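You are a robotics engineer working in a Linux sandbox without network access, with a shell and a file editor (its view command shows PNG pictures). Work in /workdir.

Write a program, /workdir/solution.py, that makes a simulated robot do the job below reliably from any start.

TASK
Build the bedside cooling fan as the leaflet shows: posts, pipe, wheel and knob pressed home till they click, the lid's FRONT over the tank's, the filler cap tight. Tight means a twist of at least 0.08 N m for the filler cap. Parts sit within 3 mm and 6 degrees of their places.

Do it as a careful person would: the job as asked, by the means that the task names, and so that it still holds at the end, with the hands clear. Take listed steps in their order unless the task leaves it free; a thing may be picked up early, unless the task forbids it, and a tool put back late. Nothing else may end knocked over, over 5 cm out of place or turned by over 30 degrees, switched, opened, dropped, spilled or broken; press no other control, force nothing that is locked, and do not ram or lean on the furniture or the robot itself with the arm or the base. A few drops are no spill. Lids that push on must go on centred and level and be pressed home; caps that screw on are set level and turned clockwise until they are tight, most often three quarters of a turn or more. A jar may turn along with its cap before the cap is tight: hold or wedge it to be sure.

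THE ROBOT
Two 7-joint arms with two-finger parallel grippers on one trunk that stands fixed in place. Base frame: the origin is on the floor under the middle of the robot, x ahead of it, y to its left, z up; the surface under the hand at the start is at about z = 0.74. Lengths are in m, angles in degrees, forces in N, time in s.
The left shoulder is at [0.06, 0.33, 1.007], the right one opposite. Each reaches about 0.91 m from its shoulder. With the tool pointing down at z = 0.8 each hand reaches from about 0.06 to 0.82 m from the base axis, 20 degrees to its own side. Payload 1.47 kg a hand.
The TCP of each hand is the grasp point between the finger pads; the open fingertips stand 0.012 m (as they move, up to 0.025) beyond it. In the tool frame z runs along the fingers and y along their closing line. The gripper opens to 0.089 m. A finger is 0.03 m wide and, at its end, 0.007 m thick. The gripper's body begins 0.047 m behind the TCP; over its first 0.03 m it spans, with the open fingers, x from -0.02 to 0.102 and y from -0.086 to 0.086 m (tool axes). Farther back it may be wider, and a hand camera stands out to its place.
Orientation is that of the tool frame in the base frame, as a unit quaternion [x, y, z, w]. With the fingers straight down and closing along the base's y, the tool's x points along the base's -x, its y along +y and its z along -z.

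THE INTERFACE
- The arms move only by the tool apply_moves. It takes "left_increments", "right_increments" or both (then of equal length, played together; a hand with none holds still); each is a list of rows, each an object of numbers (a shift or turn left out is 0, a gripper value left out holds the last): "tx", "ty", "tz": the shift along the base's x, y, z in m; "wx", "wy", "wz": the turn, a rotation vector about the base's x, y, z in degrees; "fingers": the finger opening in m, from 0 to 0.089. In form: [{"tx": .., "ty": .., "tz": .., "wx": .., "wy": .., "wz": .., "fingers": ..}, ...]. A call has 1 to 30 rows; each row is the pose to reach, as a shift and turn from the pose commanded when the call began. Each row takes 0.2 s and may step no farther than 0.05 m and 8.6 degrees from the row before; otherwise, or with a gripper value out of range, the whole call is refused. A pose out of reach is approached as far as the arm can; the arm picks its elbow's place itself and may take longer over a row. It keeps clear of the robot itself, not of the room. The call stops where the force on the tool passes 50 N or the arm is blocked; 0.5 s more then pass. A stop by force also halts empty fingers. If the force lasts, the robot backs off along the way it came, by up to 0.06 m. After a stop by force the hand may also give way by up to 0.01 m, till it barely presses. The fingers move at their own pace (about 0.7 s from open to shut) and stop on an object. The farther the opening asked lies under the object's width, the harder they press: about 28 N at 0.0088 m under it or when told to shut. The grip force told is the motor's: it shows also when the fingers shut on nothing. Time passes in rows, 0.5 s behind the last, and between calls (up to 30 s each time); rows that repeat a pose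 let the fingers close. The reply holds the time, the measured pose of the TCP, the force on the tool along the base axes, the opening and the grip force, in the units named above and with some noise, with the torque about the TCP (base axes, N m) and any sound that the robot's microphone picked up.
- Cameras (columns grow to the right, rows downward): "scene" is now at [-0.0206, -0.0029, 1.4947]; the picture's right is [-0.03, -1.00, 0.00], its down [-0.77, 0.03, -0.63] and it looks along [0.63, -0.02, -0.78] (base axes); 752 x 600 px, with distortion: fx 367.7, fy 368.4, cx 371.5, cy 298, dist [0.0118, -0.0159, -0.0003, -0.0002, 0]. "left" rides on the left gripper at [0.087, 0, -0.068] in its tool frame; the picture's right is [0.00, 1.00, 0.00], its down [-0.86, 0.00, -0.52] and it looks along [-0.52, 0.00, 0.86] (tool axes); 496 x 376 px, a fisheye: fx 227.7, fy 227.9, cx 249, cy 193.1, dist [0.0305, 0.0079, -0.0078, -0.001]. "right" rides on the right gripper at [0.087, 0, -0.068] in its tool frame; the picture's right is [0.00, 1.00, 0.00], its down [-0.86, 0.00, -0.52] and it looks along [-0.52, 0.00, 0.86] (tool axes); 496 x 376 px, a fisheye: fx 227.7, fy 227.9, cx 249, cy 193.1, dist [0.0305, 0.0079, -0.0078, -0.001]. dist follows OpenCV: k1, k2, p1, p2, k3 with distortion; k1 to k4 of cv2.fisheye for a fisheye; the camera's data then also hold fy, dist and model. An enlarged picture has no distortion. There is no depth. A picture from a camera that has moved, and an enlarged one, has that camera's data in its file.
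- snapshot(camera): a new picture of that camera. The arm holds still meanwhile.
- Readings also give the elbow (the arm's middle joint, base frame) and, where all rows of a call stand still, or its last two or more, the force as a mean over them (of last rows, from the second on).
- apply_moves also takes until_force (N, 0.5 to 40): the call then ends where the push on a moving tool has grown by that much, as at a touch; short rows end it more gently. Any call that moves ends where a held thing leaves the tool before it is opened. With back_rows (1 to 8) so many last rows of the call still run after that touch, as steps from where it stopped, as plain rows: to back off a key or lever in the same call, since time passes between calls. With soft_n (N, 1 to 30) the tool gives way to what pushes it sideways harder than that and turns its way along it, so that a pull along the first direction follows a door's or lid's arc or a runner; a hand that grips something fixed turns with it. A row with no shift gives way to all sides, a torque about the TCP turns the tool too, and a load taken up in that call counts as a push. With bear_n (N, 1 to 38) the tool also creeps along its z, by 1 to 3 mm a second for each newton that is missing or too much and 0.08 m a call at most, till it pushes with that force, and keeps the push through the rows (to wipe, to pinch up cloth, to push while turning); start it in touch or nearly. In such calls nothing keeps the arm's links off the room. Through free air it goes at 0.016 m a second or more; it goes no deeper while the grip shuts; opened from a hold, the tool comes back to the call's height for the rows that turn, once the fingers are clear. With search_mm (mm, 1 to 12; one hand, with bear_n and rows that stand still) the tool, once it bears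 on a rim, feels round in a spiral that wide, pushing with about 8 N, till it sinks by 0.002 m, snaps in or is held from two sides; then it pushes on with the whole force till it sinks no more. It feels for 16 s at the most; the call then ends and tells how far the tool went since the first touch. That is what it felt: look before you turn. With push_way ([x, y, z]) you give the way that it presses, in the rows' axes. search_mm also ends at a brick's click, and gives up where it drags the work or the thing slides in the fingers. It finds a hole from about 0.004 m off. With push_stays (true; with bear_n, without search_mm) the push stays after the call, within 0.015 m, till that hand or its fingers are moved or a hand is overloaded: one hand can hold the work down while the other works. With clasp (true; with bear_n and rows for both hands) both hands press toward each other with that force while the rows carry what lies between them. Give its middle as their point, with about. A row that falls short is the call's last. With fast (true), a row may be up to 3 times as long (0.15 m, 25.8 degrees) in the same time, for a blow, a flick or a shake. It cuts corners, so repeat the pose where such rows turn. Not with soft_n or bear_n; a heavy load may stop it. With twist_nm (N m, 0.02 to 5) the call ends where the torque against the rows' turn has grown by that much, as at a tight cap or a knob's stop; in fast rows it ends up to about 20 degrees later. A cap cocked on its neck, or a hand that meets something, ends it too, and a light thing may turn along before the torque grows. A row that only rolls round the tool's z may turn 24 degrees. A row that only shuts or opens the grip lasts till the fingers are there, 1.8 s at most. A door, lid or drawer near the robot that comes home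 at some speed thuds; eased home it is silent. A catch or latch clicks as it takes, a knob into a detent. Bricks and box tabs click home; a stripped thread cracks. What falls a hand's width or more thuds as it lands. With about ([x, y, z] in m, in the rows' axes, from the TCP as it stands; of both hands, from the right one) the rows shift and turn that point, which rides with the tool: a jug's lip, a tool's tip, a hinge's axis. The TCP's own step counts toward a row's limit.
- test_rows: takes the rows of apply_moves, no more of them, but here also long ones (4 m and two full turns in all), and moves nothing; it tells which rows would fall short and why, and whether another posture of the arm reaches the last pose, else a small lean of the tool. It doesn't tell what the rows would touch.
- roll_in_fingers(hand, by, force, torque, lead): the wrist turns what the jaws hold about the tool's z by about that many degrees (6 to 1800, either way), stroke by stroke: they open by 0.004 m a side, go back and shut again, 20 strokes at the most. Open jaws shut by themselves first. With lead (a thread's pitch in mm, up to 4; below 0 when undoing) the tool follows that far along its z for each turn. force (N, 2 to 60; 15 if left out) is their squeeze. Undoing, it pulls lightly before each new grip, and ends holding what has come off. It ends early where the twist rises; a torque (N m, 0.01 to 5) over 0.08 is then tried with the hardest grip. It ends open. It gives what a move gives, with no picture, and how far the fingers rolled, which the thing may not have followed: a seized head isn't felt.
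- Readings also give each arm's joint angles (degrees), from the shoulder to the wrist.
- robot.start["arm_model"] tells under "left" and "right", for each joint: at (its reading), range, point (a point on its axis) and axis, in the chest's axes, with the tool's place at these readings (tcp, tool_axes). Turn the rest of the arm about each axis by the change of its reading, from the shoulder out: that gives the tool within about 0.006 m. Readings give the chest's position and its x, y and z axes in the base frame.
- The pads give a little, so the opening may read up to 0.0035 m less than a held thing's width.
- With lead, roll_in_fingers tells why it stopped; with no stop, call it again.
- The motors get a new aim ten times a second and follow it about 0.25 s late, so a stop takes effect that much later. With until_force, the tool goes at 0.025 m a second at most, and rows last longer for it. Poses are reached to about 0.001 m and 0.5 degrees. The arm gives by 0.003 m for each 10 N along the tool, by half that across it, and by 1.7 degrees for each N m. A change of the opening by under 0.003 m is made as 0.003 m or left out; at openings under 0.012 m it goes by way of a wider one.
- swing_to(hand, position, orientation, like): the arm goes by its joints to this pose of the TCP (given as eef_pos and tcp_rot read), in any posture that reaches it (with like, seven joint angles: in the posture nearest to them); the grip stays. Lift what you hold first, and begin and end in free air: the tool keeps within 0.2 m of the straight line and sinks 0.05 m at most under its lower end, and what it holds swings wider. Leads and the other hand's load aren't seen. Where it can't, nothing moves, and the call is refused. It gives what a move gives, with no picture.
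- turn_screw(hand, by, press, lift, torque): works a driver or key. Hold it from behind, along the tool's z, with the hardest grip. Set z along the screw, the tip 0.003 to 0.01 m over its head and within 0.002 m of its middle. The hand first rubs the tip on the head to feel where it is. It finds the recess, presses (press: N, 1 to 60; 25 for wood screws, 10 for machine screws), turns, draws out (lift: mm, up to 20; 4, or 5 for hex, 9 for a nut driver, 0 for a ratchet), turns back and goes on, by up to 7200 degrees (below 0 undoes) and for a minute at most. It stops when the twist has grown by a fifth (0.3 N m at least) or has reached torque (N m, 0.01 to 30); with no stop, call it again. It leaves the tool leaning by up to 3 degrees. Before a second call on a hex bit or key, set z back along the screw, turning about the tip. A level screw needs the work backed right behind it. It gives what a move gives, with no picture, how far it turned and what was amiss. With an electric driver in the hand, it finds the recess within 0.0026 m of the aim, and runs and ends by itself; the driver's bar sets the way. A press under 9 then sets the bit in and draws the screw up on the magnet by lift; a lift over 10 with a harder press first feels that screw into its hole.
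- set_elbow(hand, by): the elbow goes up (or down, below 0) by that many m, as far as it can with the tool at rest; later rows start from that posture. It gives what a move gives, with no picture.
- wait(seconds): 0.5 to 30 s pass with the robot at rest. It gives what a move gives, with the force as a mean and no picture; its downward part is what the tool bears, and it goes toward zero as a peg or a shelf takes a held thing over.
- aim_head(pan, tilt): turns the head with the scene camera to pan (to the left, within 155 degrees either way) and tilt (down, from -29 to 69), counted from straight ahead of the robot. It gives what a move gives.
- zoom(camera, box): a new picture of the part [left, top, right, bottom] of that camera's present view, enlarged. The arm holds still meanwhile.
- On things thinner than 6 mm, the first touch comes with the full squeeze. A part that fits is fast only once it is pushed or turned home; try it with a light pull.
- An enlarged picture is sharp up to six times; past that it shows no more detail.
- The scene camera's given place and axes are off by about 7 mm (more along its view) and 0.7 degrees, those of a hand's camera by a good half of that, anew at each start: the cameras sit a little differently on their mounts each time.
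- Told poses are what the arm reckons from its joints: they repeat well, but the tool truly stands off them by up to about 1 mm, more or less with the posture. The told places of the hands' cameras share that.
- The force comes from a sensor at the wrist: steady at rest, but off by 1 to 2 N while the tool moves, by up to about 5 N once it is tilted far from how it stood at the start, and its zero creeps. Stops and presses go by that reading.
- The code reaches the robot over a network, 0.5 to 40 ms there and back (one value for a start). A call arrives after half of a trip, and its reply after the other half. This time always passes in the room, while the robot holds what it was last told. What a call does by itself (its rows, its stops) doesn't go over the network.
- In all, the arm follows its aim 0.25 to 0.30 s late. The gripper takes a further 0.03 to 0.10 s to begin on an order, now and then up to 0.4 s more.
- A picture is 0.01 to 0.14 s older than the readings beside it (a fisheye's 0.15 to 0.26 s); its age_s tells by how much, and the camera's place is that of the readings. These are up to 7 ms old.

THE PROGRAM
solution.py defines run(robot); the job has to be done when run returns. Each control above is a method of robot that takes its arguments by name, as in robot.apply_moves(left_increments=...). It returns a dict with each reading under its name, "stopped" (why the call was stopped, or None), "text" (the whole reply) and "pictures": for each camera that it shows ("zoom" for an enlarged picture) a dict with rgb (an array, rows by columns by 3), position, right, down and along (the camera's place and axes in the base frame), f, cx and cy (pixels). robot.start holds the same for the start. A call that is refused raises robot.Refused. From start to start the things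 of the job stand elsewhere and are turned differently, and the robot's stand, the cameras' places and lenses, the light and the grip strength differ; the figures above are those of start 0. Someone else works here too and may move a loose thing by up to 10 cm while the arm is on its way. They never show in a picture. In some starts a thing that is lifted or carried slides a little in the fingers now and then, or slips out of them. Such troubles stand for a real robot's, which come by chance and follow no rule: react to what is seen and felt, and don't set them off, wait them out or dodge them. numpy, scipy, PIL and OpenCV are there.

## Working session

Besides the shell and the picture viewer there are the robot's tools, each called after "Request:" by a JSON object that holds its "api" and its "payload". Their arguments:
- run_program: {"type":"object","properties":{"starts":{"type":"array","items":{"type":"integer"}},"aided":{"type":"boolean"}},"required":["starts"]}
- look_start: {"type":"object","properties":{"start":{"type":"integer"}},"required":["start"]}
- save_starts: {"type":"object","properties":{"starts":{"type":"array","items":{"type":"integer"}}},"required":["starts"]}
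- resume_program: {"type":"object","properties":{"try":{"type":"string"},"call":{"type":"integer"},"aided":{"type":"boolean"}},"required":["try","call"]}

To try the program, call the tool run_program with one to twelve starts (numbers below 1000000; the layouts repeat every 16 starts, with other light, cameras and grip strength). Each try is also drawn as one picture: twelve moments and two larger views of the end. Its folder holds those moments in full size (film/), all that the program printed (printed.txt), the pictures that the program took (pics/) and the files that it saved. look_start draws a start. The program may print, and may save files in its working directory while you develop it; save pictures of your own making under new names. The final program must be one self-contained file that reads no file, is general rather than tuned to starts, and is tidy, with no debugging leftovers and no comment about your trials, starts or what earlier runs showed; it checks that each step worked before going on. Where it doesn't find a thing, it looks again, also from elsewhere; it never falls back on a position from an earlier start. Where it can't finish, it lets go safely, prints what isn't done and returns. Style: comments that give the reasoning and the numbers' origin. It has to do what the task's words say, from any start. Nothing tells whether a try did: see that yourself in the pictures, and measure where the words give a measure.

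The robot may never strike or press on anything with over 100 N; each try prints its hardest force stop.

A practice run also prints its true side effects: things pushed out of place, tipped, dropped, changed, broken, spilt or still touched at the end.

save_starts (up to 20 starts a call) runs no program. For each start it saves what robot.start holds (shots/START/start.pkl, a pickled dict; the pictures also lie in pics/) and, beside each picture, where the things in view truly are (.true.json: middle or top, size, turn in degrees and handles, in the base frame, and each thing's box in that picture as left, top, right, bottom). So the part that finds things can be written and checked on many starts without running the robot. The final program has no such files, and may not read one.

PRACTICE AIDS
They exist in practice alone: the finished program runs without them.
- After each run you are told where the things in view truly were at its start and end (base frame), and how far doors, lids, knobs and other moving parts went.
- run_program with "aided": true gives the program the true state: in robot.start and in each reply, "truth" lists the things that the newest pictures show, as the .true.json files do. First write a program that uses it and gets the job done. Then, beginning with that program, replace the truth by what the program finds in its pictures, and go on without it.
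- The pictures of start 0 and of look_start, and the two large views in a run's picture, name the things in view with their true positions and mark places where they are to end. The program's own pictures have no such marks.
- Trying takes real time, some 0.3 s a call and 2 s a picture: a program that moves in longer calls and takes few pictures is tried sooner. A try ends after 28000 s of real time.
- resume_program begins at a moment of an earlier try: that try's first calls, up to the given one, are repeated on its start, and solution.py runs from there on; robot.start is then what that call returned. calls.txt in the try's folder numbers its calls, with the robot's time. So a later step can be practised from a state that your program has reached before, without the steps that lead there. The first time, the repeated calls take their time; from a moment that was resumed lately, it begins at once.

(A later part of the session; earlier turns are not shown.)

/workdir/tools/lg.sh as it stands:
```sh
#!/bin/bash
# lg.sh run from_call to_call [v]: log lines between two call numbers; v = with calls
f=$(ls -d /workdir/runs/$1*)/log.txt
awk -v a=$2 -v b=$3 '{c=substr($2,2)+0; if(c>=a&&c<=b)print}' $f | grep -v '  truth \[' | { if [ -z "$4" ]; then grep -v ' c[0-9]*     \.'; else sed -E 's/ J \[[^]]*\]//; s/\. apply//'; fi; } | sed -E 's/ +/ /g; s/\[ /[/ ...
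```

```bash
cd /workdir && tools/lg.sh 017_start42 585 730 | cut -c1-140; tools/lg.sh 017_start42 612 626 v | grep -v locate; echo; tools/lg.sh 017_start21 792 852 | cut -c1-140; tools/lg.sh 017_start38 292 301 v
```

```text
1040.4 c585 locate#166 panel (25, 25, 0) L 0.60 [0.69 0.49] d [-0.96 -12.11 -0.38] [0.05 -0.03 -0.38] at [711.35 232.02 745.62] 0.5s
1040.4 c585 locate#167 panel (4, 5, 0) L 0.66 [0.74 0.61] d [-0.31 2.07 -0.14] [2.05 -0.01 0.] at [711.18 236.22 745.9] 0.2s
1040.4 c585 take panel left merit 1.30 lean 5.00 [-1.54 0. 128.65]
1050.0 c591 deliver
1056.8 c596 locate#168 panel (0, 0, 12) L 0.77 [0.77 0.92] d [0.12 -0.01 -0.4] [-0. 0.05 -0.1] at [493.25 -33.46 921.42] 0.3s
1056.8 c596 locate#169 panel (6, 0, 12) L 0.78 [0.77 0.93] d [0.13 -0.03 -0.4] [-0. 0.07 -0.12] at [493.26 -33.44 921.41] 0.4s
1058.7 c598 locate#170 tank (10, 10, 0) L 0.76 [0.76 0.75] d [-0.38 -0.11 -0.18] [0. -0.01 -0.04] at [491.25 38.19 739.82] 0.4s
1062.5 c602 locate#171 tank (3, 3, 0) L 0.78 [0.76 0.8] d [0.11 -0.08 -0.18] [0.01 0.01 0.01] at [491.34 38.13 739.82] 0.2s
1085.4 c612 feel 0 [0. 0. 0.] high 19.61
1090.1 c617 locate#172 panel (0, 0, 12) L 0.71 [0.77 0.64] d [-0. -0.01 -0.19] [-0. 0. 0.] at [492.14 -34.6 903.22] 0.1s
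1104.6 c625 feel 1 [1.2 0.01 -0.] high 70.22
1112.4 c632 feel 2 [2.39 0.67 -0.] high 117.82
1120.1 c640 feel 3 [3.59 0.46 -0.] high 120.12
1127.1 c647 feel 4 [2.41 -0.34 -0.] high 117.62
1130.6 c652 locate#173 panel (0, 0, 12) L 0.69 [0.73 0.66] d [-0. -0.01 -0.33] [-0. -0. 0.] at [495.32 -34.14 903.7] 0.1s
1135.2 c656 feel 5 [3.61 -0.57 -0.] high 120.08
1142.4 c663 feel 6 [2.4 0.02 -0.] high 116.88
1149.2 c670 feel 7 [3.58 0.99 -0.] high 120.08
1155.3 c676 feel 8 [2.38 1.37 -0.] high 119.68
1158.9 c681 locate#174 panel (0, 0, 12) L 0.68 [0.73 0.62] d [-0. -0.01 -0.21] [-0. -0. 0.] at [495.51 -32.44 903.88] 0.1s
1179.8 c690 feel 9 [1.18 0.98 -0.] high 27.47
1187.2 c696 feel 10 [2.4 0.07 -0.] high 117.57
1193.2 c702 feel 11 [3.62 -0.86 -0.] high 119.97
1203.2 c710 feel 12 [2.42 -1.29 -0.] high 103.17
1207.0 c715 locate#175 panel (0, 0, 12) L 0.67 [0.69 0.66] d [0. -0.01 -0.17] [-0. 0. 0.] at [496.25 -34.56 904.2] 0.1s
1226.3 c720 feel 13 [1.22 -0.94 -0.] high 6.00
1226.3 c720 let_go panel foot in seat [0.1 -1.37 6.] 
1229.1 c722 confirm
1235.0 c728 locate#176 panel (0, 5, 12) L 0.75 [0.9 1.] d [0. -0.12 -0.06] [0.15 -0.2 0.32] at [492.81 -33.83 779.74] 0.2s
1235.0 c728 confirm panel 0.75 [0. -0.12 -0.06] [0.15 -0.2 0.32]
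1235.0 c728 === STEP 15 panel real 1544
1085.4 c612 l 14 u [491.9 -34.9 928.5] F [0.6, 0.8, -0.5] T [0.08, 0.18, 0.03] w 4.40 in row 7 (left hand): TOUCH 
1085.4 c612 feel 0 [0. 0. 0.] high 19.61
1086.2 c613 l 1 [490.8 -34.7 926.] F [0.8, 0.3, -0.4] T [0.07, 0.16, 0.03] w 4.40 
1087.0 c614 l 1 [491.1 -34.8 932.1] F [0.9, 0.2, -0.5] T [0.06, 0.14, 0.01] w 4.40 
1089.0 c615 l 7 [491.1 -35.4 1032.5] F [0.9, -0.3, -0.5] T [0.05, 0.16, 0.0] w 4.40 
1091.1 c618 l 1 [493.4 -33.1 1033.2] F [0.8, -0.2, -0.2] T [0.05, 0.15, 0.0] w 4.40 
1091.9 c619 l 1 [493.4 -33.2 1033.3] F [0.9, -0.2, -0.4] T [0.05, 0.16, 0.0] w 4.40 
1092.7 c620 l 1 [492.1 -33.5 1033.1] F [0.9, -0.2, -0.4] T [0.06, 0.16, 0.0] w 4.40 
1093.5 c621 l 1 [493.3 -33.2 1031.8] F [0.9, -0.3, -0.4] T [0.05, 0.17, 0.0] w 4.40 
1095.3 c622 l 26 u [493. -33.6 1026.6] F [0.9, -0.2, -0.5] T [0.04, 0.17, 0.0] w 4.40 in row 7 (left hand): TOUCH 
1100.3 c623 l 25 u [493.1 -33.2 996.8] F [-0.3, -0.1, -0.7] T [0.05, 0.27, 0.0] w 4.40 in row 22 (left hand): TOUCH 
1102.6 c624 l 28 u [492.9 -33.7 987.2] F [-0.1, -0.1, -0.6] T [0.04, 0.25, 0.0] w 4.40 in row 9 (left hand): TOUCH 
1104.6 c625 l 25 u [493. -34. 979.1] F [0.2, -0.1, -0.6] T [0.05, 0.22, 0.0] w 4.40 in row 7 (left hand): TOUCH 
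1104.6 c625 feel 1 [1.2 0.01 -0.] high 70.22
1105.4 c626 l 1 [492.8 -32.9 977.2] F [0.1, -0.4, -0.4] T [0.02, 0.19, -0.02] w 4.40 

1313.8 c794 locate#199 knob (25, 25, 0) L 0.86 [0.84 0.89] d [-2.92 1.61 0.15] [-0. -0.01 0.] at [419.53 -402.37 740.15] 0.1s
1313.8 c794 locate#200 knob (4, 4, 0) L 0.86 [0.84 0.89] d [-0.09 -0.01 0.02] [-0. -0. -0.] at [419.44 -402.38 740.02] 0.0s
1313.8 c794 take knob right merit 1.99 lean 0.00 [0. 0. 30.03]
1323.5 c800 deliver
1330.0 c803 locate#201 knob (0, 0, 12) L 0.73 [0.73 0.74] d [0.1 0.37 0.81] [0.02 -0.02 -0.] at [431.23 -62.75 958.83] 0.1s
1330.0 c803 locate#202 knob (6, 0, 12) L 0.78 [0.81 0.75] d [-0.8 0.74 1.25] [0.03 0.96 -0.01] at [432.33 -62.55 959.27] 0.2s
1331.5 c805 locate#203 lid (10, 10, 0) L 0.77 [0.81 0.73] d [-0.07 -1.05 0.12] [-0. -0.01 -0.02] at [480.2 -20.19 892.12] 0.2s
1335.7 c809 locate#204 lid (3, 3, 0) L 0.80 [0.83 0.76] d [0.11 -0.29 0.05] [-0.01 -0.01 0.04] at [480.33 -20.5 892.05] 0.2s
1341.6 c815 press 9 4.00
1345.7 c819 feel 0 [0. 0. 0.] high 8.48
1347.5 c822 locate#205 knob (0, 0, 12) L 0.71 [0.72 0.69] d [-0. 0. 0.12] [-0. -0. -0.] at [429.72 -64.29 922.05] 0.1s
1353.6 c828 press 9 4.00
1357.8 c832 feel 1 [2. 0. 0.] high 10.20
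1362.2 c836 press 9 4.00
1367.3 c841 feel 2 [0.62 1.9 0.] high 8.50
1372.0 c845 press 9 4.00
1376.7 c849 feel 3 [-1.62 1.18 0.] high 1.10
1376.7 c849 press 38 6.50
 508.0 c292 r 2 [642.1 -81.7 836.] F [-0.4, 0.2, 0.0] T [-0.03, -0.06, -0.01] w 31.80 
 511.1 c293 r 12 u [643.6 -82.6 790.9] F [-0.4, 0.2, 0.1] T [-0.02, -0.06, -0.01] w 31.80 
 511.8 c294 r 1 [643.6 -82.7 791.1] F [-0.4, 0.3, 0.0] T [-0.03, -0.06, -0.01] w 31.80 
 512.6 c295 r 1 [643.7 -81.7 790.1] F [-0.4, 0.2, -0.1] T [-0.02, -0.07, -0.01] w 31.80 
 513.4 c296 r 1 [643.7 -81.7 791.1] F [-0.3, 0.2, 0.0] T [-0.03, -0.06, -0.01] w 31.80 
 514.1 c297 r 1 [642.8 -82.8 791.2] F [-0.2, 0.1, 0.1] T [-0.02, -0.03, -0.02] w 31.80 
 515.3 c298 r 1 [642.8 -81.8 790.7] F [0.4, 3.0, 0.1] T [-0.08, -0.49, -0.15] w 18.10 
 518.3 c299 r 16 u [594.3 -70.6 790.7] F [-10.1, 0.7, 5.3] T [-0.01, 0.21, 0.11] w 18.10 in row 13 (right hand): TOUCH 
 518.3 c299 let_go tank foot in seat snap
 519.7 c300 r 1 [594.3 -70.6 790.7] F [0.0, 0.2, 0.1] T [-0.02, -0.01, -0.01] w 23.70 
 521.2 c301 r 5 [598.8 -72.3 835.7] F [-0.2, -0.1, -0.1] T [0.02, -0.04, -0.02] w 23.70 
 521.2 c301 survey
```

```bash
cd /workdir && wc -l src/* && cat build.sh
```

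```text
  110 src/a_head.py
  162 src/b_shapes.py
   81 src/c_parts.py
  253 src/d_view.py
  106 src/e_survey.py
  297 src/f_arm.py
  146 src/g_plan.py
  212 src/h_bench.py
  476 src/i_job.py
   83 src/z_dev.py
 1926 total
#!/bin/bash
# build.sh [dev [extra python]] | resume RUN STEP [extra] : concatenates src -> solution.py
cd /workdir
if [ "$1" = dev ]; then cat src/[a-z]_*.py > solution.py; echo "$2" >> solution.py
elif [ "$1" = resume ]; then cat src/[a-z]_*.py > solution.py; f=runs/$2/state$(printf %02d $3).txt; echo "_STATE=$(cat $f)" >> solution.py; echo "$4" >> solution.py; head -c 16 $f; echo
else cat src/[a-y]_*.py | grep -v 'DEV(' > solution.py; fi
python3 -m py_compile solution.py && wc -l solution.py
```

```bash
cd /workdir && cat src/i_job.py
```

```text
# ---------------------------------------------------------------------------------------------
# The job
# ---------------------------------------------------------------------------------------------

TRIES = 6  # for each step
HARDEST_FIT = 38  # N; push fits take 35 at most
SNAP_WAY = 4.5 * MM  # a push fit grips over this last stretch
# Where to try next if a part lands on the rim of its seat. The lead-ins catch about 1.5 mm.
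FEELS = [np.zeros(3)] + [carry(turn(a * Z), radius * MM * X) for radius, count in ((2, 5), (4, 8))
                         for a in np.arange(count) * 360 / count]


class Job(Bench):
    def __init__(self, robot):
        super().__init__(robot)
        self.plan = None  # of the part that was taken last
        self.far_tank = False

    def host(self, step):
        return next(piece for piece in self.tank.pieces if piece.name == step.host)

    def seat(self, step):
        return self.host(step).pose @ step.seat

    def headroom(self, step):
        """How high over its seat the part is clear of all that the tank holds."""
        return self.tank.corners[:, 2].max() + 0.022 - self.seat(step)[2, 3]

    def source(self, name):
        """The next part of this kind, and the things that stay behind when it is taken."""
        if name in self.things or name in self.missing:
            self.require(name)
            return self.things[name], self.besides(name)
        rack = next(rack.name for rack in RACKS if any(slot.name == name for slot in rack.load))
        self.require(rack)
        rack = self.things[rack]
        slot = next(slot for slot in rack.load if slot.name == name)
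        rest = replace(rack, load=tuple(other for other in rack.load if other is not slot))
        return slot.at(rack.pose @ slot.pose), self.besides(rack.name) + [rest]

    # Taking a part

    def plan_step(self, step, thing, others, arms):
        return plan_move(arms, thing, self.seat(step), others, self.headroom(step),
                         HANDLING[step.name].drop * MM)

    def stopover(self, step, thing, others):
        """The best place and pose on the table to take the part anew from, with its merit.

        A lying part may need two: one to point it toward a hand, and one to stand it up.
        """
        spots = lattice(np.arange(0.4, 0.66, 0.03), spread(0.45, 0.03), [TABLE + 0.005])
        space = np.minimum(gaps_to(others, spots, 0, 0.13), self.table.margin(spots) + 0.02)
        spots = spots[np.argsort(0.1 * norm(spots - (0.5, 0, TABLE)) - space)[:30:6]]
        poses = [shift(*spot[:2]) @ rest for spot in spots for rest in [upright(0, 0)] + lying(thing)[::5]]
        stops = np.array([rate_grips(self.arms, step.name, pose, others) for pose in poses])
        here = rate_grips(self.arms, step.name, thing.pose, others)
        there = rate_grips(self.arms, step.name, self.seat(step), others, LEAVING_PLAY,
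                           self.headroom(step), HANDLING[step.name].drop * MM)
        # A way is as good as its worst move; one that ends on the open table may be less good.
        first, last = (here + stops).max(1) + 0.7, (stops + there).max(1)
        onward = np.minimum((stops[:, None] + stops).max(2) + 0.7, last).max(1)
        merits = np.maximum(np.minimum(first, last) + last / 20,
                            np.minimum(first, onward) + onward / 20 - 0.5)
        DEV("stopover", merits.max(), merits.argmax(), first[merits.argmax()], last[merits.argmax()], onward[merits.argmax()])
        return merits.max(), poses[merits.argmax()]

    def look_at(self, arm, front, thing, others):
        """Views of the part from this pose. Flat and lying ones need a second view from aside."""
        stands, everything = [front], others + [thing]
        if thing.name in (*FLAT, "pipe") or tilt_of(thing.pose) > 10:
            sides = np.array([shift(z=0.03) @ front @ shift(x, y)
                              for x in (0, -0.04) for y in (0.075, -0.075)])
            sight = [1 + sum(arm.sees(side, thing.corners, others)) for side in sides]
            free = (arm.posture(sides)[2] < 1) & (arm.room(sides, hand_balls(0.089), everything) > 0.7)
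            if free.any():
                stands.insert(0, sides[np.argmax(free * sight)])
        views = []
        for stand in stands:
            arm.travel(stand, everything, min(HANDLING[thing.name].width * MM + 0.04, 0.089))
            views.append(arm.look(surroundings(thing, 0.02)))
        return views

    def inspect(self, arm, front, thing, others):
        return measure(self.look_at(arm, front, thing, others), thing, others)

    def study(self, thing):
        """Looks closely at a lying part: the head hardly tells its ends apart, or what it lies on."""
        arm, others = self.use(self.arms[int(thing.middle[1] < 0)]), self.besides(thing.name)
        views = self.look_at(arm, self.vantage(arm, thing.middle, back=(0, 0, 0.12)), thing, others)
        for rack in others:
            if "rack" in rack.name and gaps_to([rack], thing.corners, 0).min() < 0.02:
                rack, likeness = locate(views, rack, [thing], (8, 8, 0), (4, 4, 0.3, 0.1, 0.1, 0.7))
                if likeness > SEEN:
                    self.note(levelled(rack))
        self.note(measure(views, thing, self.besides(thing.name)))

    def take(self, plan, thing, others):
        arm, width = plan.arm, HANDLING[thing.name].width * MM
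        tool = plan.source @ plan.grip
        arm.travel(tool @ shift(z=-STAND_BACK), others + [thing], width + TAKING_PLAY)
        arm.glide(tool @ shift(z=-0.045))
        if arm.feel_to(tool) > 3 * MM:
            raise Trouble("the fingers met something on their way")
        arm.settle(tool)
        # The pads centre the part between them; along them it stays where it is.
        off = inverse(arm.pose) @ tool
        held = shift(*off[:3, 3] * (1, 0, 1)) @ turn(turn_between(np.eye(4), off) * Y) @ inverse(plan.grip)
        arm.fingers(0)
        if abs(arm.opening - width) > 3 * MM:
            arm.fingers(width + TAKING_PLAY)
            raise Trouble("the fingers missed it")
        arm.held, arm.held_width, self.plan = thing.at(held), arm.opening, plan
        self.things = {other.name: other for other in others}

    def fetch(self, step):
        """Takes the step's part in a grip that suits its seat, putting it down first if need be."""
        for _ in range(4):
            thing, others = self.source(step.name)
            if tilt_of(thing.pose) > 10:
                self.study(thing)
                thing, others = self.source(step.name)
            plan, stop = self.plan_step(step, thing, others, self.arms), None
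            if (plan is None or plan.merit < GOOD_PLAN) and thing.shape.size[0] < 0.06:
                merit, pose = self.stopover(step, thing, others)
                if merit > (plan.merit + 0.3 if plan else -np.inf):
                    stop = pose

            def choose(arms):
                found = (self.plan_step(step, thing, others, arms) if stop is None
                         else plan_move(arms, thing, stop, others, LIFT, 2 * MM))
                if found is None:
                    raise OutOfReach("no grip suits both its place and its seat")
                return found

            plan = choose(self.arms)
            back = STAND_BACK + 0.06 * (step.name == "lid")
            thing = self.inspect(self.use(plan.arm), plan.source @ plan.grip @ shift(z=-back),
                                 thing, others)
            if step.name in self.things:
                self.note(thing)
            self.take(choose([plan.arm]), thing, others)
            plan.arm.glide(shift(z=LIFT) @ plan.arm.pose, 0.01)
            if stop is None:
                return
            self.put_down(self.plan.target)
        raise Trouble("it could not be brought into a good grip")

    def let_go(self, arm):
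        """Opens, notes where the part was left, and draws the hand back."""
        thing, arm.held = arm.held.at(arm.pose @ arm.held.pose), None
        self.note(thing)
        arm.fingers(HANDLING[thing.name].width * MM + LEAVING_PLAY)
        arm.glide(arm.pose @ shift(z=-0.045), 0.01)

    def put_down(self, pose):
        arm = self.plan.arm
        tool = pose @ arm.held.inward
        arm.travel(shift(z=LIFT) @ tool, self.besides())
        arm.settle(shift(z=0.03) @ tool, arm.held.pose[:3, 3])
        arm.feel_to(shift(z=-3 * MM) @ tool)
        self.let_go(arm)

    # Fitting it

    def landmarks(self):
        """The fan's crisp and rigid parts as one thing, points on their edges, and its other parts."""
        tank = levelled(self.tank)
        lids = [piece for piece in tank.pieces if piece.name == "lid"]
        marks = lids[0] if lids else replace(tank, load=tuple(p for p in tank.load if p.name == "post"))
        points = np.vstack([carry(piece.pose, piece.shape.edges[::3, :3]) for piece in marks.pieces])
        names = {piece.name for piece in marks.pieces}
        return marks, points, [piece for piece in tank.pieces if piece.name not in names]

    def overlook(self, arm, above):
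        """A pose near this one from which the hand and its load hide little of the fan."""
        away = unit((above @ MOUNT)[:3, 1] * (1, 1, 0))
        tools = np.array([moved(above, back * away + rise * Z)
                          for rise in (0, 0.06) for back in (0, 0.04, 0.08, 0.12)])
        points, things = self.landmarks()[1], self.besides()
        sight = np.array([1 + sum(arm.sees(tool, points, things)) for tool in tools])
        free = (arm.posture(tools)[2] < 1) & (arm.room(tools, arm.balls(arm.opening), things) > 0.5)
        return tools[np.argmax(free * np.minimum(sight, 60) * (1 - 3 * norm((tools - above)[:, :3, 3])))]

    def sight_fan(self, arm, reach):
        """Measures the fan with the hand that works on it, unless that sees too little of it."""
        marks, points, rest = self.landmarks()
        points = points[arm.sees(arm.pose, points, self.besides())]
        if len(points) < 20:
            return
        view = arm.look((points[:, None] + lattice((-1, 1), (-1, 1)) * reach * MM).reshape(-1, 3))
        rest += self.besides("tank") + ([arm.held.at(arm.pose @ arm.held.pose)] if arm.held else [])
        seen, likeness = locate([view], marks, rest, (reach, reach, 0), AT_REST,
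                                spins=yaws(reach / 4, 1.5))
        if likeness < SEEN:
            raise Trouble("the tank is not where it was")
        self.note(self.tank.at(seen.pose @ marks.inward @ levelled(self.tank).pose))

    def sight_held(self, arm, thorough):
        """Measures how far the part has slid down, and if thorough, any other way it has moved."""
        held, things = arm.held.at(arm.pose @ arm.held.pose), self.besides()
        views = [arm.look(held.corners)]
        pads = upright(*carry(arm.pose, (fingertip(arm.opening) - 0.01) * Z),
                       heading(arm.pose[:3, 1]) - 90)
        freedom = (0.8, 0.5, 3, 0.4, 0.4, 0.4) if thorough else (0.1, 0.1, 3, 0.05, 0.05, 0.05)
        if thorough and held.name in FLAT:  # seen edge-on, all hangs on the corner under the camera
            feet = carry(held.pose, lattice((-0.5, 0.5), [0]) * held.shape.size)
            foot = feet[norm(feet - views[0].eye).argmin()]
            views.append(arm.look(foot + lattice((-0.02, 0.02), (-0.02, 0.02), (0, 0.06))))
        found, likeness = locate(views, held, things, (0, 0, 12), freedom, pads)
        if thorough:
            # Flat pads leave a part three ways to move: along them, down, and round their normal.
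            knocked, better = locate(views, held, things, (6, 0, 12), (3, 0.7, 3, 0.5, 3, 0.5), pads,
                                     spread(10, 1.25)[:, None] * Y)
            if better > likeness + 0.07:
                found, likeness = knocked, better
        if likeness > SEEN - 0.1:  # it is known to be there, but lies in the hand's shadow
            arm.held = found.at(inverse(arm.pose) @ found.pose)

    def find_way_in(self, arm, step, tool):
        """Lowers the part onto its seat. Returns how high above that it comes to rest."""
        handling, aside = HANDLING[step.name], np.zeros(3)
        entry = handling.entry * MM
        inside = (entry + SNAP_WAY * handling.clicks) / 2
        for number, feel in enumerate(FEELS):
            along, across = self.seat(step)[:3, :2].T
            aside = along * (aside @ along) + across * (feel @ across) / 3 if step.name in FLAT else feel
            arm.settle(shift(*aside) @ tool(entry + 4 * MM), arm.held.pose[:3, 3])
            lowest = shift(z=(tool(handling.drop * MM or -6 * MM) - arm.pose)[2, 3]) @ arm.pose
            # A flat part touches with a corner, and 5 N there would turn it in the fingers.
            arm.feel_to(lowest, 2.5 if step.name in FLAT else TOUCH, 0.0015)
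            if step.name not in FLAT and (arm.pose - tool(inside))[2, 3] > 0:
                arm.press(9, 4 * MM)  # on a lead-in it now slides to the middle
                arm.feel_to(shift(z=(lowest - arm.pose)[2, 3]) @ arm.pose, step=0.0015)
            high = (arm.pose - tool(0))[2, 3]
            DEV("feel", number, aside / MM, "high", high / MM)
            if high < -5 * MM:
                raise Trouble("it has missed its seat")
            if high < min(inside, 0.012):
                return high
            if step.name in FLAT:
                aside = aside - 1.2 * MM * np.sign(arm.contact_side() @ along) * along
            arm.glide(shift(z=entry + 4 * MM - (arm.pose - tool(0))[2, 3]) @ arm.pose)
            if number % 4 == 0:
                self.sight_held(arm, False)
        raise Trouble("it does not find its way in")

    def deliver(self, step):
        arm, handling = self.use(self.plan.arm), HANDLING[step.name]
        merits, targets = rate_end(arm, step.name, arm.held.inward[None], self.seat(step),
                                   self.besides(), LEAVING_PLAY, self.headroom(step),
                                   (handling.drop + 2) * MM)
        if np.isinf(merits[0]):
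            self.put_down(self.plan.source)
            raise OutOfReach("its seat cannot be reached in this grip")
        turned = inverse(self.seat(step)) @ targets[0]

        def tool(height):
            return shift(z=height) @ self.seat(step) @ turned @ arm.held.inward

        arm.travel(self.overlook(arm, tool(self.headroom(step))), self.besides())
        self.sight_held(arm, True)
        self.sight_fan(arm, 10)
        arm.glide(tool(self.headroom(step)))
        if arm.feel_to(tool((handling.entry + 10) * MM)) > 7 * MM:
            raise Trouble("it met something on its way down")
        self.sight_fan(arm, 3)
        for each in self.arms:
            each.sounds = ""
        high = self.find_way_in(arm, step, tool)
        if handling.clicks:
            arm.press(HARDEST_FIT, max(high, SNAP_WAY) + 2 * MM)
        elif high > (handling.drop + 1.5) * MM:
            arm.press(10, high)
        self.let_go(arm)

    def confirm(self, step):
        """Counts the part to the fan if it has clicked, or if a look shows it in its seat."""
        arm, others, handling = self.plan.arm, self.besides(step.name), HANDLING[step.name]
        yaw = yaw_of(inverse(self.seat(step)) @ self.things[step.name].pose)
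        seated = self.things[step.name].at(self.seat(step) @ turn((yaw - wrap(yaw, handling.symmetry)) * Z))
        if not arm.clicked:
            # Touch tells the height better than a look does, which counts only if the part
            # was let go above its seat.
            felt = (self.things[step.name].pose - seated.pose)[2, 3]
            back = 0.025 + 0.06 * (step.name == "lid")
            views = self.look_at(arm, arm.pose @ shift(z=-back), seated, others)
            found, likeness = measure_seated(views, seated, others)
            self.note(found)
            off = found.middle - seated.middle
            DEV("confirm", step.name, float(likeness), off @ seated.pose[:3, :3] / MM, turn_between(seated.pose, found.pose) @ seated.pose[:3, :3])
            if (likeness < SEEN - 0.05 or tilt_of(found.pose) > 5
                    or max(norm(off[:2]), min(off[2], felt) - SNAP_WAY * handling.clicks) > 3.5 * MM):
                raise Trouble("it does not sit right")
        del self.things[step.name]
        self.note(replace(self.tank, load=(*self.tank.load, seated.at(self.tank.inward @ seated.pose))))

    def poise(self, step, holds, opening, rise):
        """Brings a hand over the part that was fitted last, in the first hold that suits.

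        Returns the arm and the tool's pose at the part.
        """
        others = self.besides("tank") + [replace(self.tank, load=self.tank.load[:-1])]
        plans = []
        for arm in self.arms:
            merits, poses = rate_end(arm, step.name, np.array(holds), self.seat(step), others,
                                     opening - HANDLING[step.name].width * MM, rise, 0)
            plans += [(merit - k / 4 + 0.2 * (not arm.parked), arm, self.tank.inward @ pose @ hold)
                      for k, (merit, pose, hold) in enumerate(zip(merits, poses, holds))]
        merit, arm, tool = max(plans, key=lambda plan: plan[0])
        DEV("push_home", arm.side, merit)
        if np.isinf(merit):
            raise OutOfReach("its top cannot be reached")
        self.use(arm).travel(shift(z=rise + 0.015) @ self.tank.pose @ tool, self.besides(), opening)
        self.sight_fan(arm, 6)
        arm.settle(shift(z=rise) @ self.tank.pose @ tool)
        return arm, self.tank.pose @ tool

    def push_home(self, step):
        """Presses on the part's top: a stiff fit slides in the pads."""
        top = shift(z=SHAPES[step.name].height) @ DOWN
        if step.name == "wheel":  # its top is a narrow ring, so the palm has to press
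            opening, rise, holds = 0.076, 0.08, [top @ shift(z=PALM)]
        else:  # leaning fingertips press with their corners, 12 mm from their middle
            opening, rise = 0, 0.02
            holds = [top @ turn(lean * Y) @ shift(0.012 * (lean > 0), 0, -fingertip(0))
                     for lean in range(0, 31, 5)]
        arm, tool = self.poise(step, holds, opening, rise)
        high = arm.feel_to(shift(z=-5 * MM) @ tool, step=0.002) - 5 * MM
        DEV("push_home high", high / MM)
        if not -4 * MM < high < SNAP_WAY + 4 * MM:
            raise Trouble("its top is not where it should be")
        arm.press(HARDEST_FIT + 4, 0.01)
        arm.glide(shift(z=rise + 0.015) @ tool, 0.01)
        if not arm.clicked:
            raise Trouble("it did not click")

    def screw_down(self, step):
        """Turns the cap tight. The wrist rolls about the tool's axis, so that must be the neck's."""
        arm, tool = self.poise(step, grips("cap")[0][:1], HANDLING["cap"].width * MM + TAKING_PLAY, 0.03)
        if arm.feel_to(tool) > 3 * MM:
            raise Trouble("the fingers met something on their way")
        arm.settle(tool)
        # The cap takes two turns and sinks by 4 mm. The twist is twice the least that counts as tight.
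        reply = arm.call("roll_in_fingers", hand=arm.side, by=1200, force=25, torque=0.16, lead=2.5)
        DEV("push_home roll", reply["stopped"], reply["fingers rolled"], (arm.pose - tool)[:3, 3] / MM)
        arm.fingers(HANDLING["cap"].width * MM + TAKING_PLAY)
        arm.glide(shift(z=0.05) @ arm.pose, 0.01)
        if "torque asked" not in (reply["stopped"] or ""):
            raise Trouble(f"it is not tight ({reply['stopped'] or 'it turns freely'})")

    # Making room

    def handier_place(self):
        """Where to slide the tank so that the hands reach over it best, or None if it stands well."""
        tank, others = self.tank, self.besides("tank")
        moves = np.vstack([np.zeros(3), lattice(np.arange(-0.28, 0.02, 0.01), spread(0.16, 0.02),
                                                spread(30, 15))])

        def slid(move):
            return moved(tank.pose, (*move[:2], 0), move[2] * Z)

        def is_free(move):
            edges = np.array([carry(slid(share * move), frame(84, 84, 5)[:, :3])
                              for share in np.linspace(0, 1, 9)])
            if self.table.margin(edges[-1]).min() < 0:
                return False
            gaps = gaps_to(others, edges, 0, 0.03).min(1)
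            return gaps[-1] > 0.02 and gaps.min() > min(0.012, gaps[0] - MM)

        def effort(arm, tools, prices=0):
            """Per move: that of the easiest of these poses (in the tank's frame), as in rate_end."""
            strain = arm.posture((poses[:, None] @ tools).reshape(-1, 4, 4))[2].reshape(len(poses), -1)
            return (0.6 * np.maximum(strain, 0) ** 3 + 3 * (strain > 0.9) + prices).min(1)

        # The hardest poses are those with a panel over the posts, and that upright over the cap.
        poses, efforts = np.array([slid(move) for move in moves]), []
        holds, prices = (column[:8] for column in grips("panel"))
        bringer = self.arms[int(self.things["panel rack"].pose[1, 3] < tank.pose[1, 3])]
        for yaw in range(0, 360, 90):
            over = turn(yaw * Z) @ shift(0, SOCKET * MM, 0.185)
            efforts.append(np.minimum(*(effort(bringer, over @ turn(flip * Z) @ holds, prices)
                                        for flip in (0, 180))))
        caps = np.array([upright(*np.array(NECK_AT) * MM, 0.27, yaw) @ DOWN for yaw in (0, 120, 240)])
        efforts.append(np.minimum(*(effort(arm, caps) for arm in self.arms)))
        prices = np.sum(efforts, axis=0) + norm(moves * (0.5, 0.5, 0.003))
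        better = np.argsort(prices)[:sum(prices < prices[0] - 0.1)]
        return next((slid(move) for move in moves[better] if is_free(move)), None)

    def draw_tank_near(self):
        self.survey()
        self.require("tank")
        self.require("panel rack")
        tank, others = self.tank, self.besides("tank")
        goal, plans = self.handier_place(), []
        if goal is None:
            return
        for arm in self.arms:
            holds, prices = grips("tank")
            merits, sources = rate_end(arm, "tank", holds, tank.pose, self.besides(), LEAVING_PLAY, 0, 0)
            k = np.argmax(merits - prices)
            plans.append(Plan(merits[k] - prices[k], arm, tank.inward @ sources[k] @ holds[k],
                              tank.pose, goal))
        plan = max(plans, key=lambda plan: plan.merit)
        if np.isinf(plan.merit):
            return
        tank = self.inspect(self.use(plan.arm), tank.pose @ plan.grip @ shift(z=-STAND_BACK), tank, others)
        self.note(tank)
        self.take(replace(plan, source=tank.pose), tank, others)
        plan.arm.glide(goal @ tank.inward @ plan.arm.pose, 0.005, until_force=12)
        self.let_go(plan.arm)
        self.survey()

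    # The whole

    def attempt(self, number):
        """Takes a step on from where it stands."""
        step, in_hand = STEPS[number], any(arm.held for arm in self.arms)
        self.prepare()
        if self.far_tank and not in_hand:
            self.draw_tank_near()
            self.far_tank = False
        if len(self.tank.load) == number:
            if not in_hand:
                self.fetch(step)
            self.deliver(step)
            self.confirm(step)
        if HANDLING[step.name].clicks and not any(arm.clicked for arm in self.arms):
            self.push_home(step)
        if step.name == "cap":
            self.screw_down(step)

    def carry_out(self, number):
        """Does one step, with a fresh look and a new try after each mishap. Returns if it worked."""
        for mishaps in range(TRIES):
            try:
                if mishaps:
                    self.back_off()
                    self.survey()
                self.attempt(number)
                return True
            except (Trouble, self.robot.Refused) as trouble:
                print(f"{STEPS[number].name}: {trouble}")
                self.far_tank |= isinstance(trouble, OutOfReach)
        return False

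    def back_off(self):
        for arm in (arm for arm in self.arms if not arm.parked):
            if arm.lost:
                self.note(arm.lost.at(self.plan.source))
                arm.lost = None
            arm.glide(shift(z=0.05) @ arm.pose if arm.held else arm.pose @ shift(z=-0.05), 0.01)

    def withdraw(self):
        """Puts back what a hand still holds, and takes both hands away."""
        try:
            if any(arm.held for arm in self.arms):
                self.back_off()
                self.put_down(self.plan.source)
            self.use(None)
        except (Trouble, self.robot.Refused) as trouble:
            print("The hands could not be put away:", trouble)


def run(robot):
    job = Job(robot)
    for number, step in enumerate(STEPS):
        if number < len(job.things["tank"].load if job.things else ()): continue  # DEV(
        # The small parts that stood before the tank are gone by the time the tall ones are due.
        job.far_tank = step.name == "pad" and STEPS[number - 1].name != "pad"
        if not job.carry_out(number):
            print("Not done:", ", ".join(step.name for step in STEPS[number:]))
            break
    else:
        print("The fan is built.")
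    job.withdraw()
```

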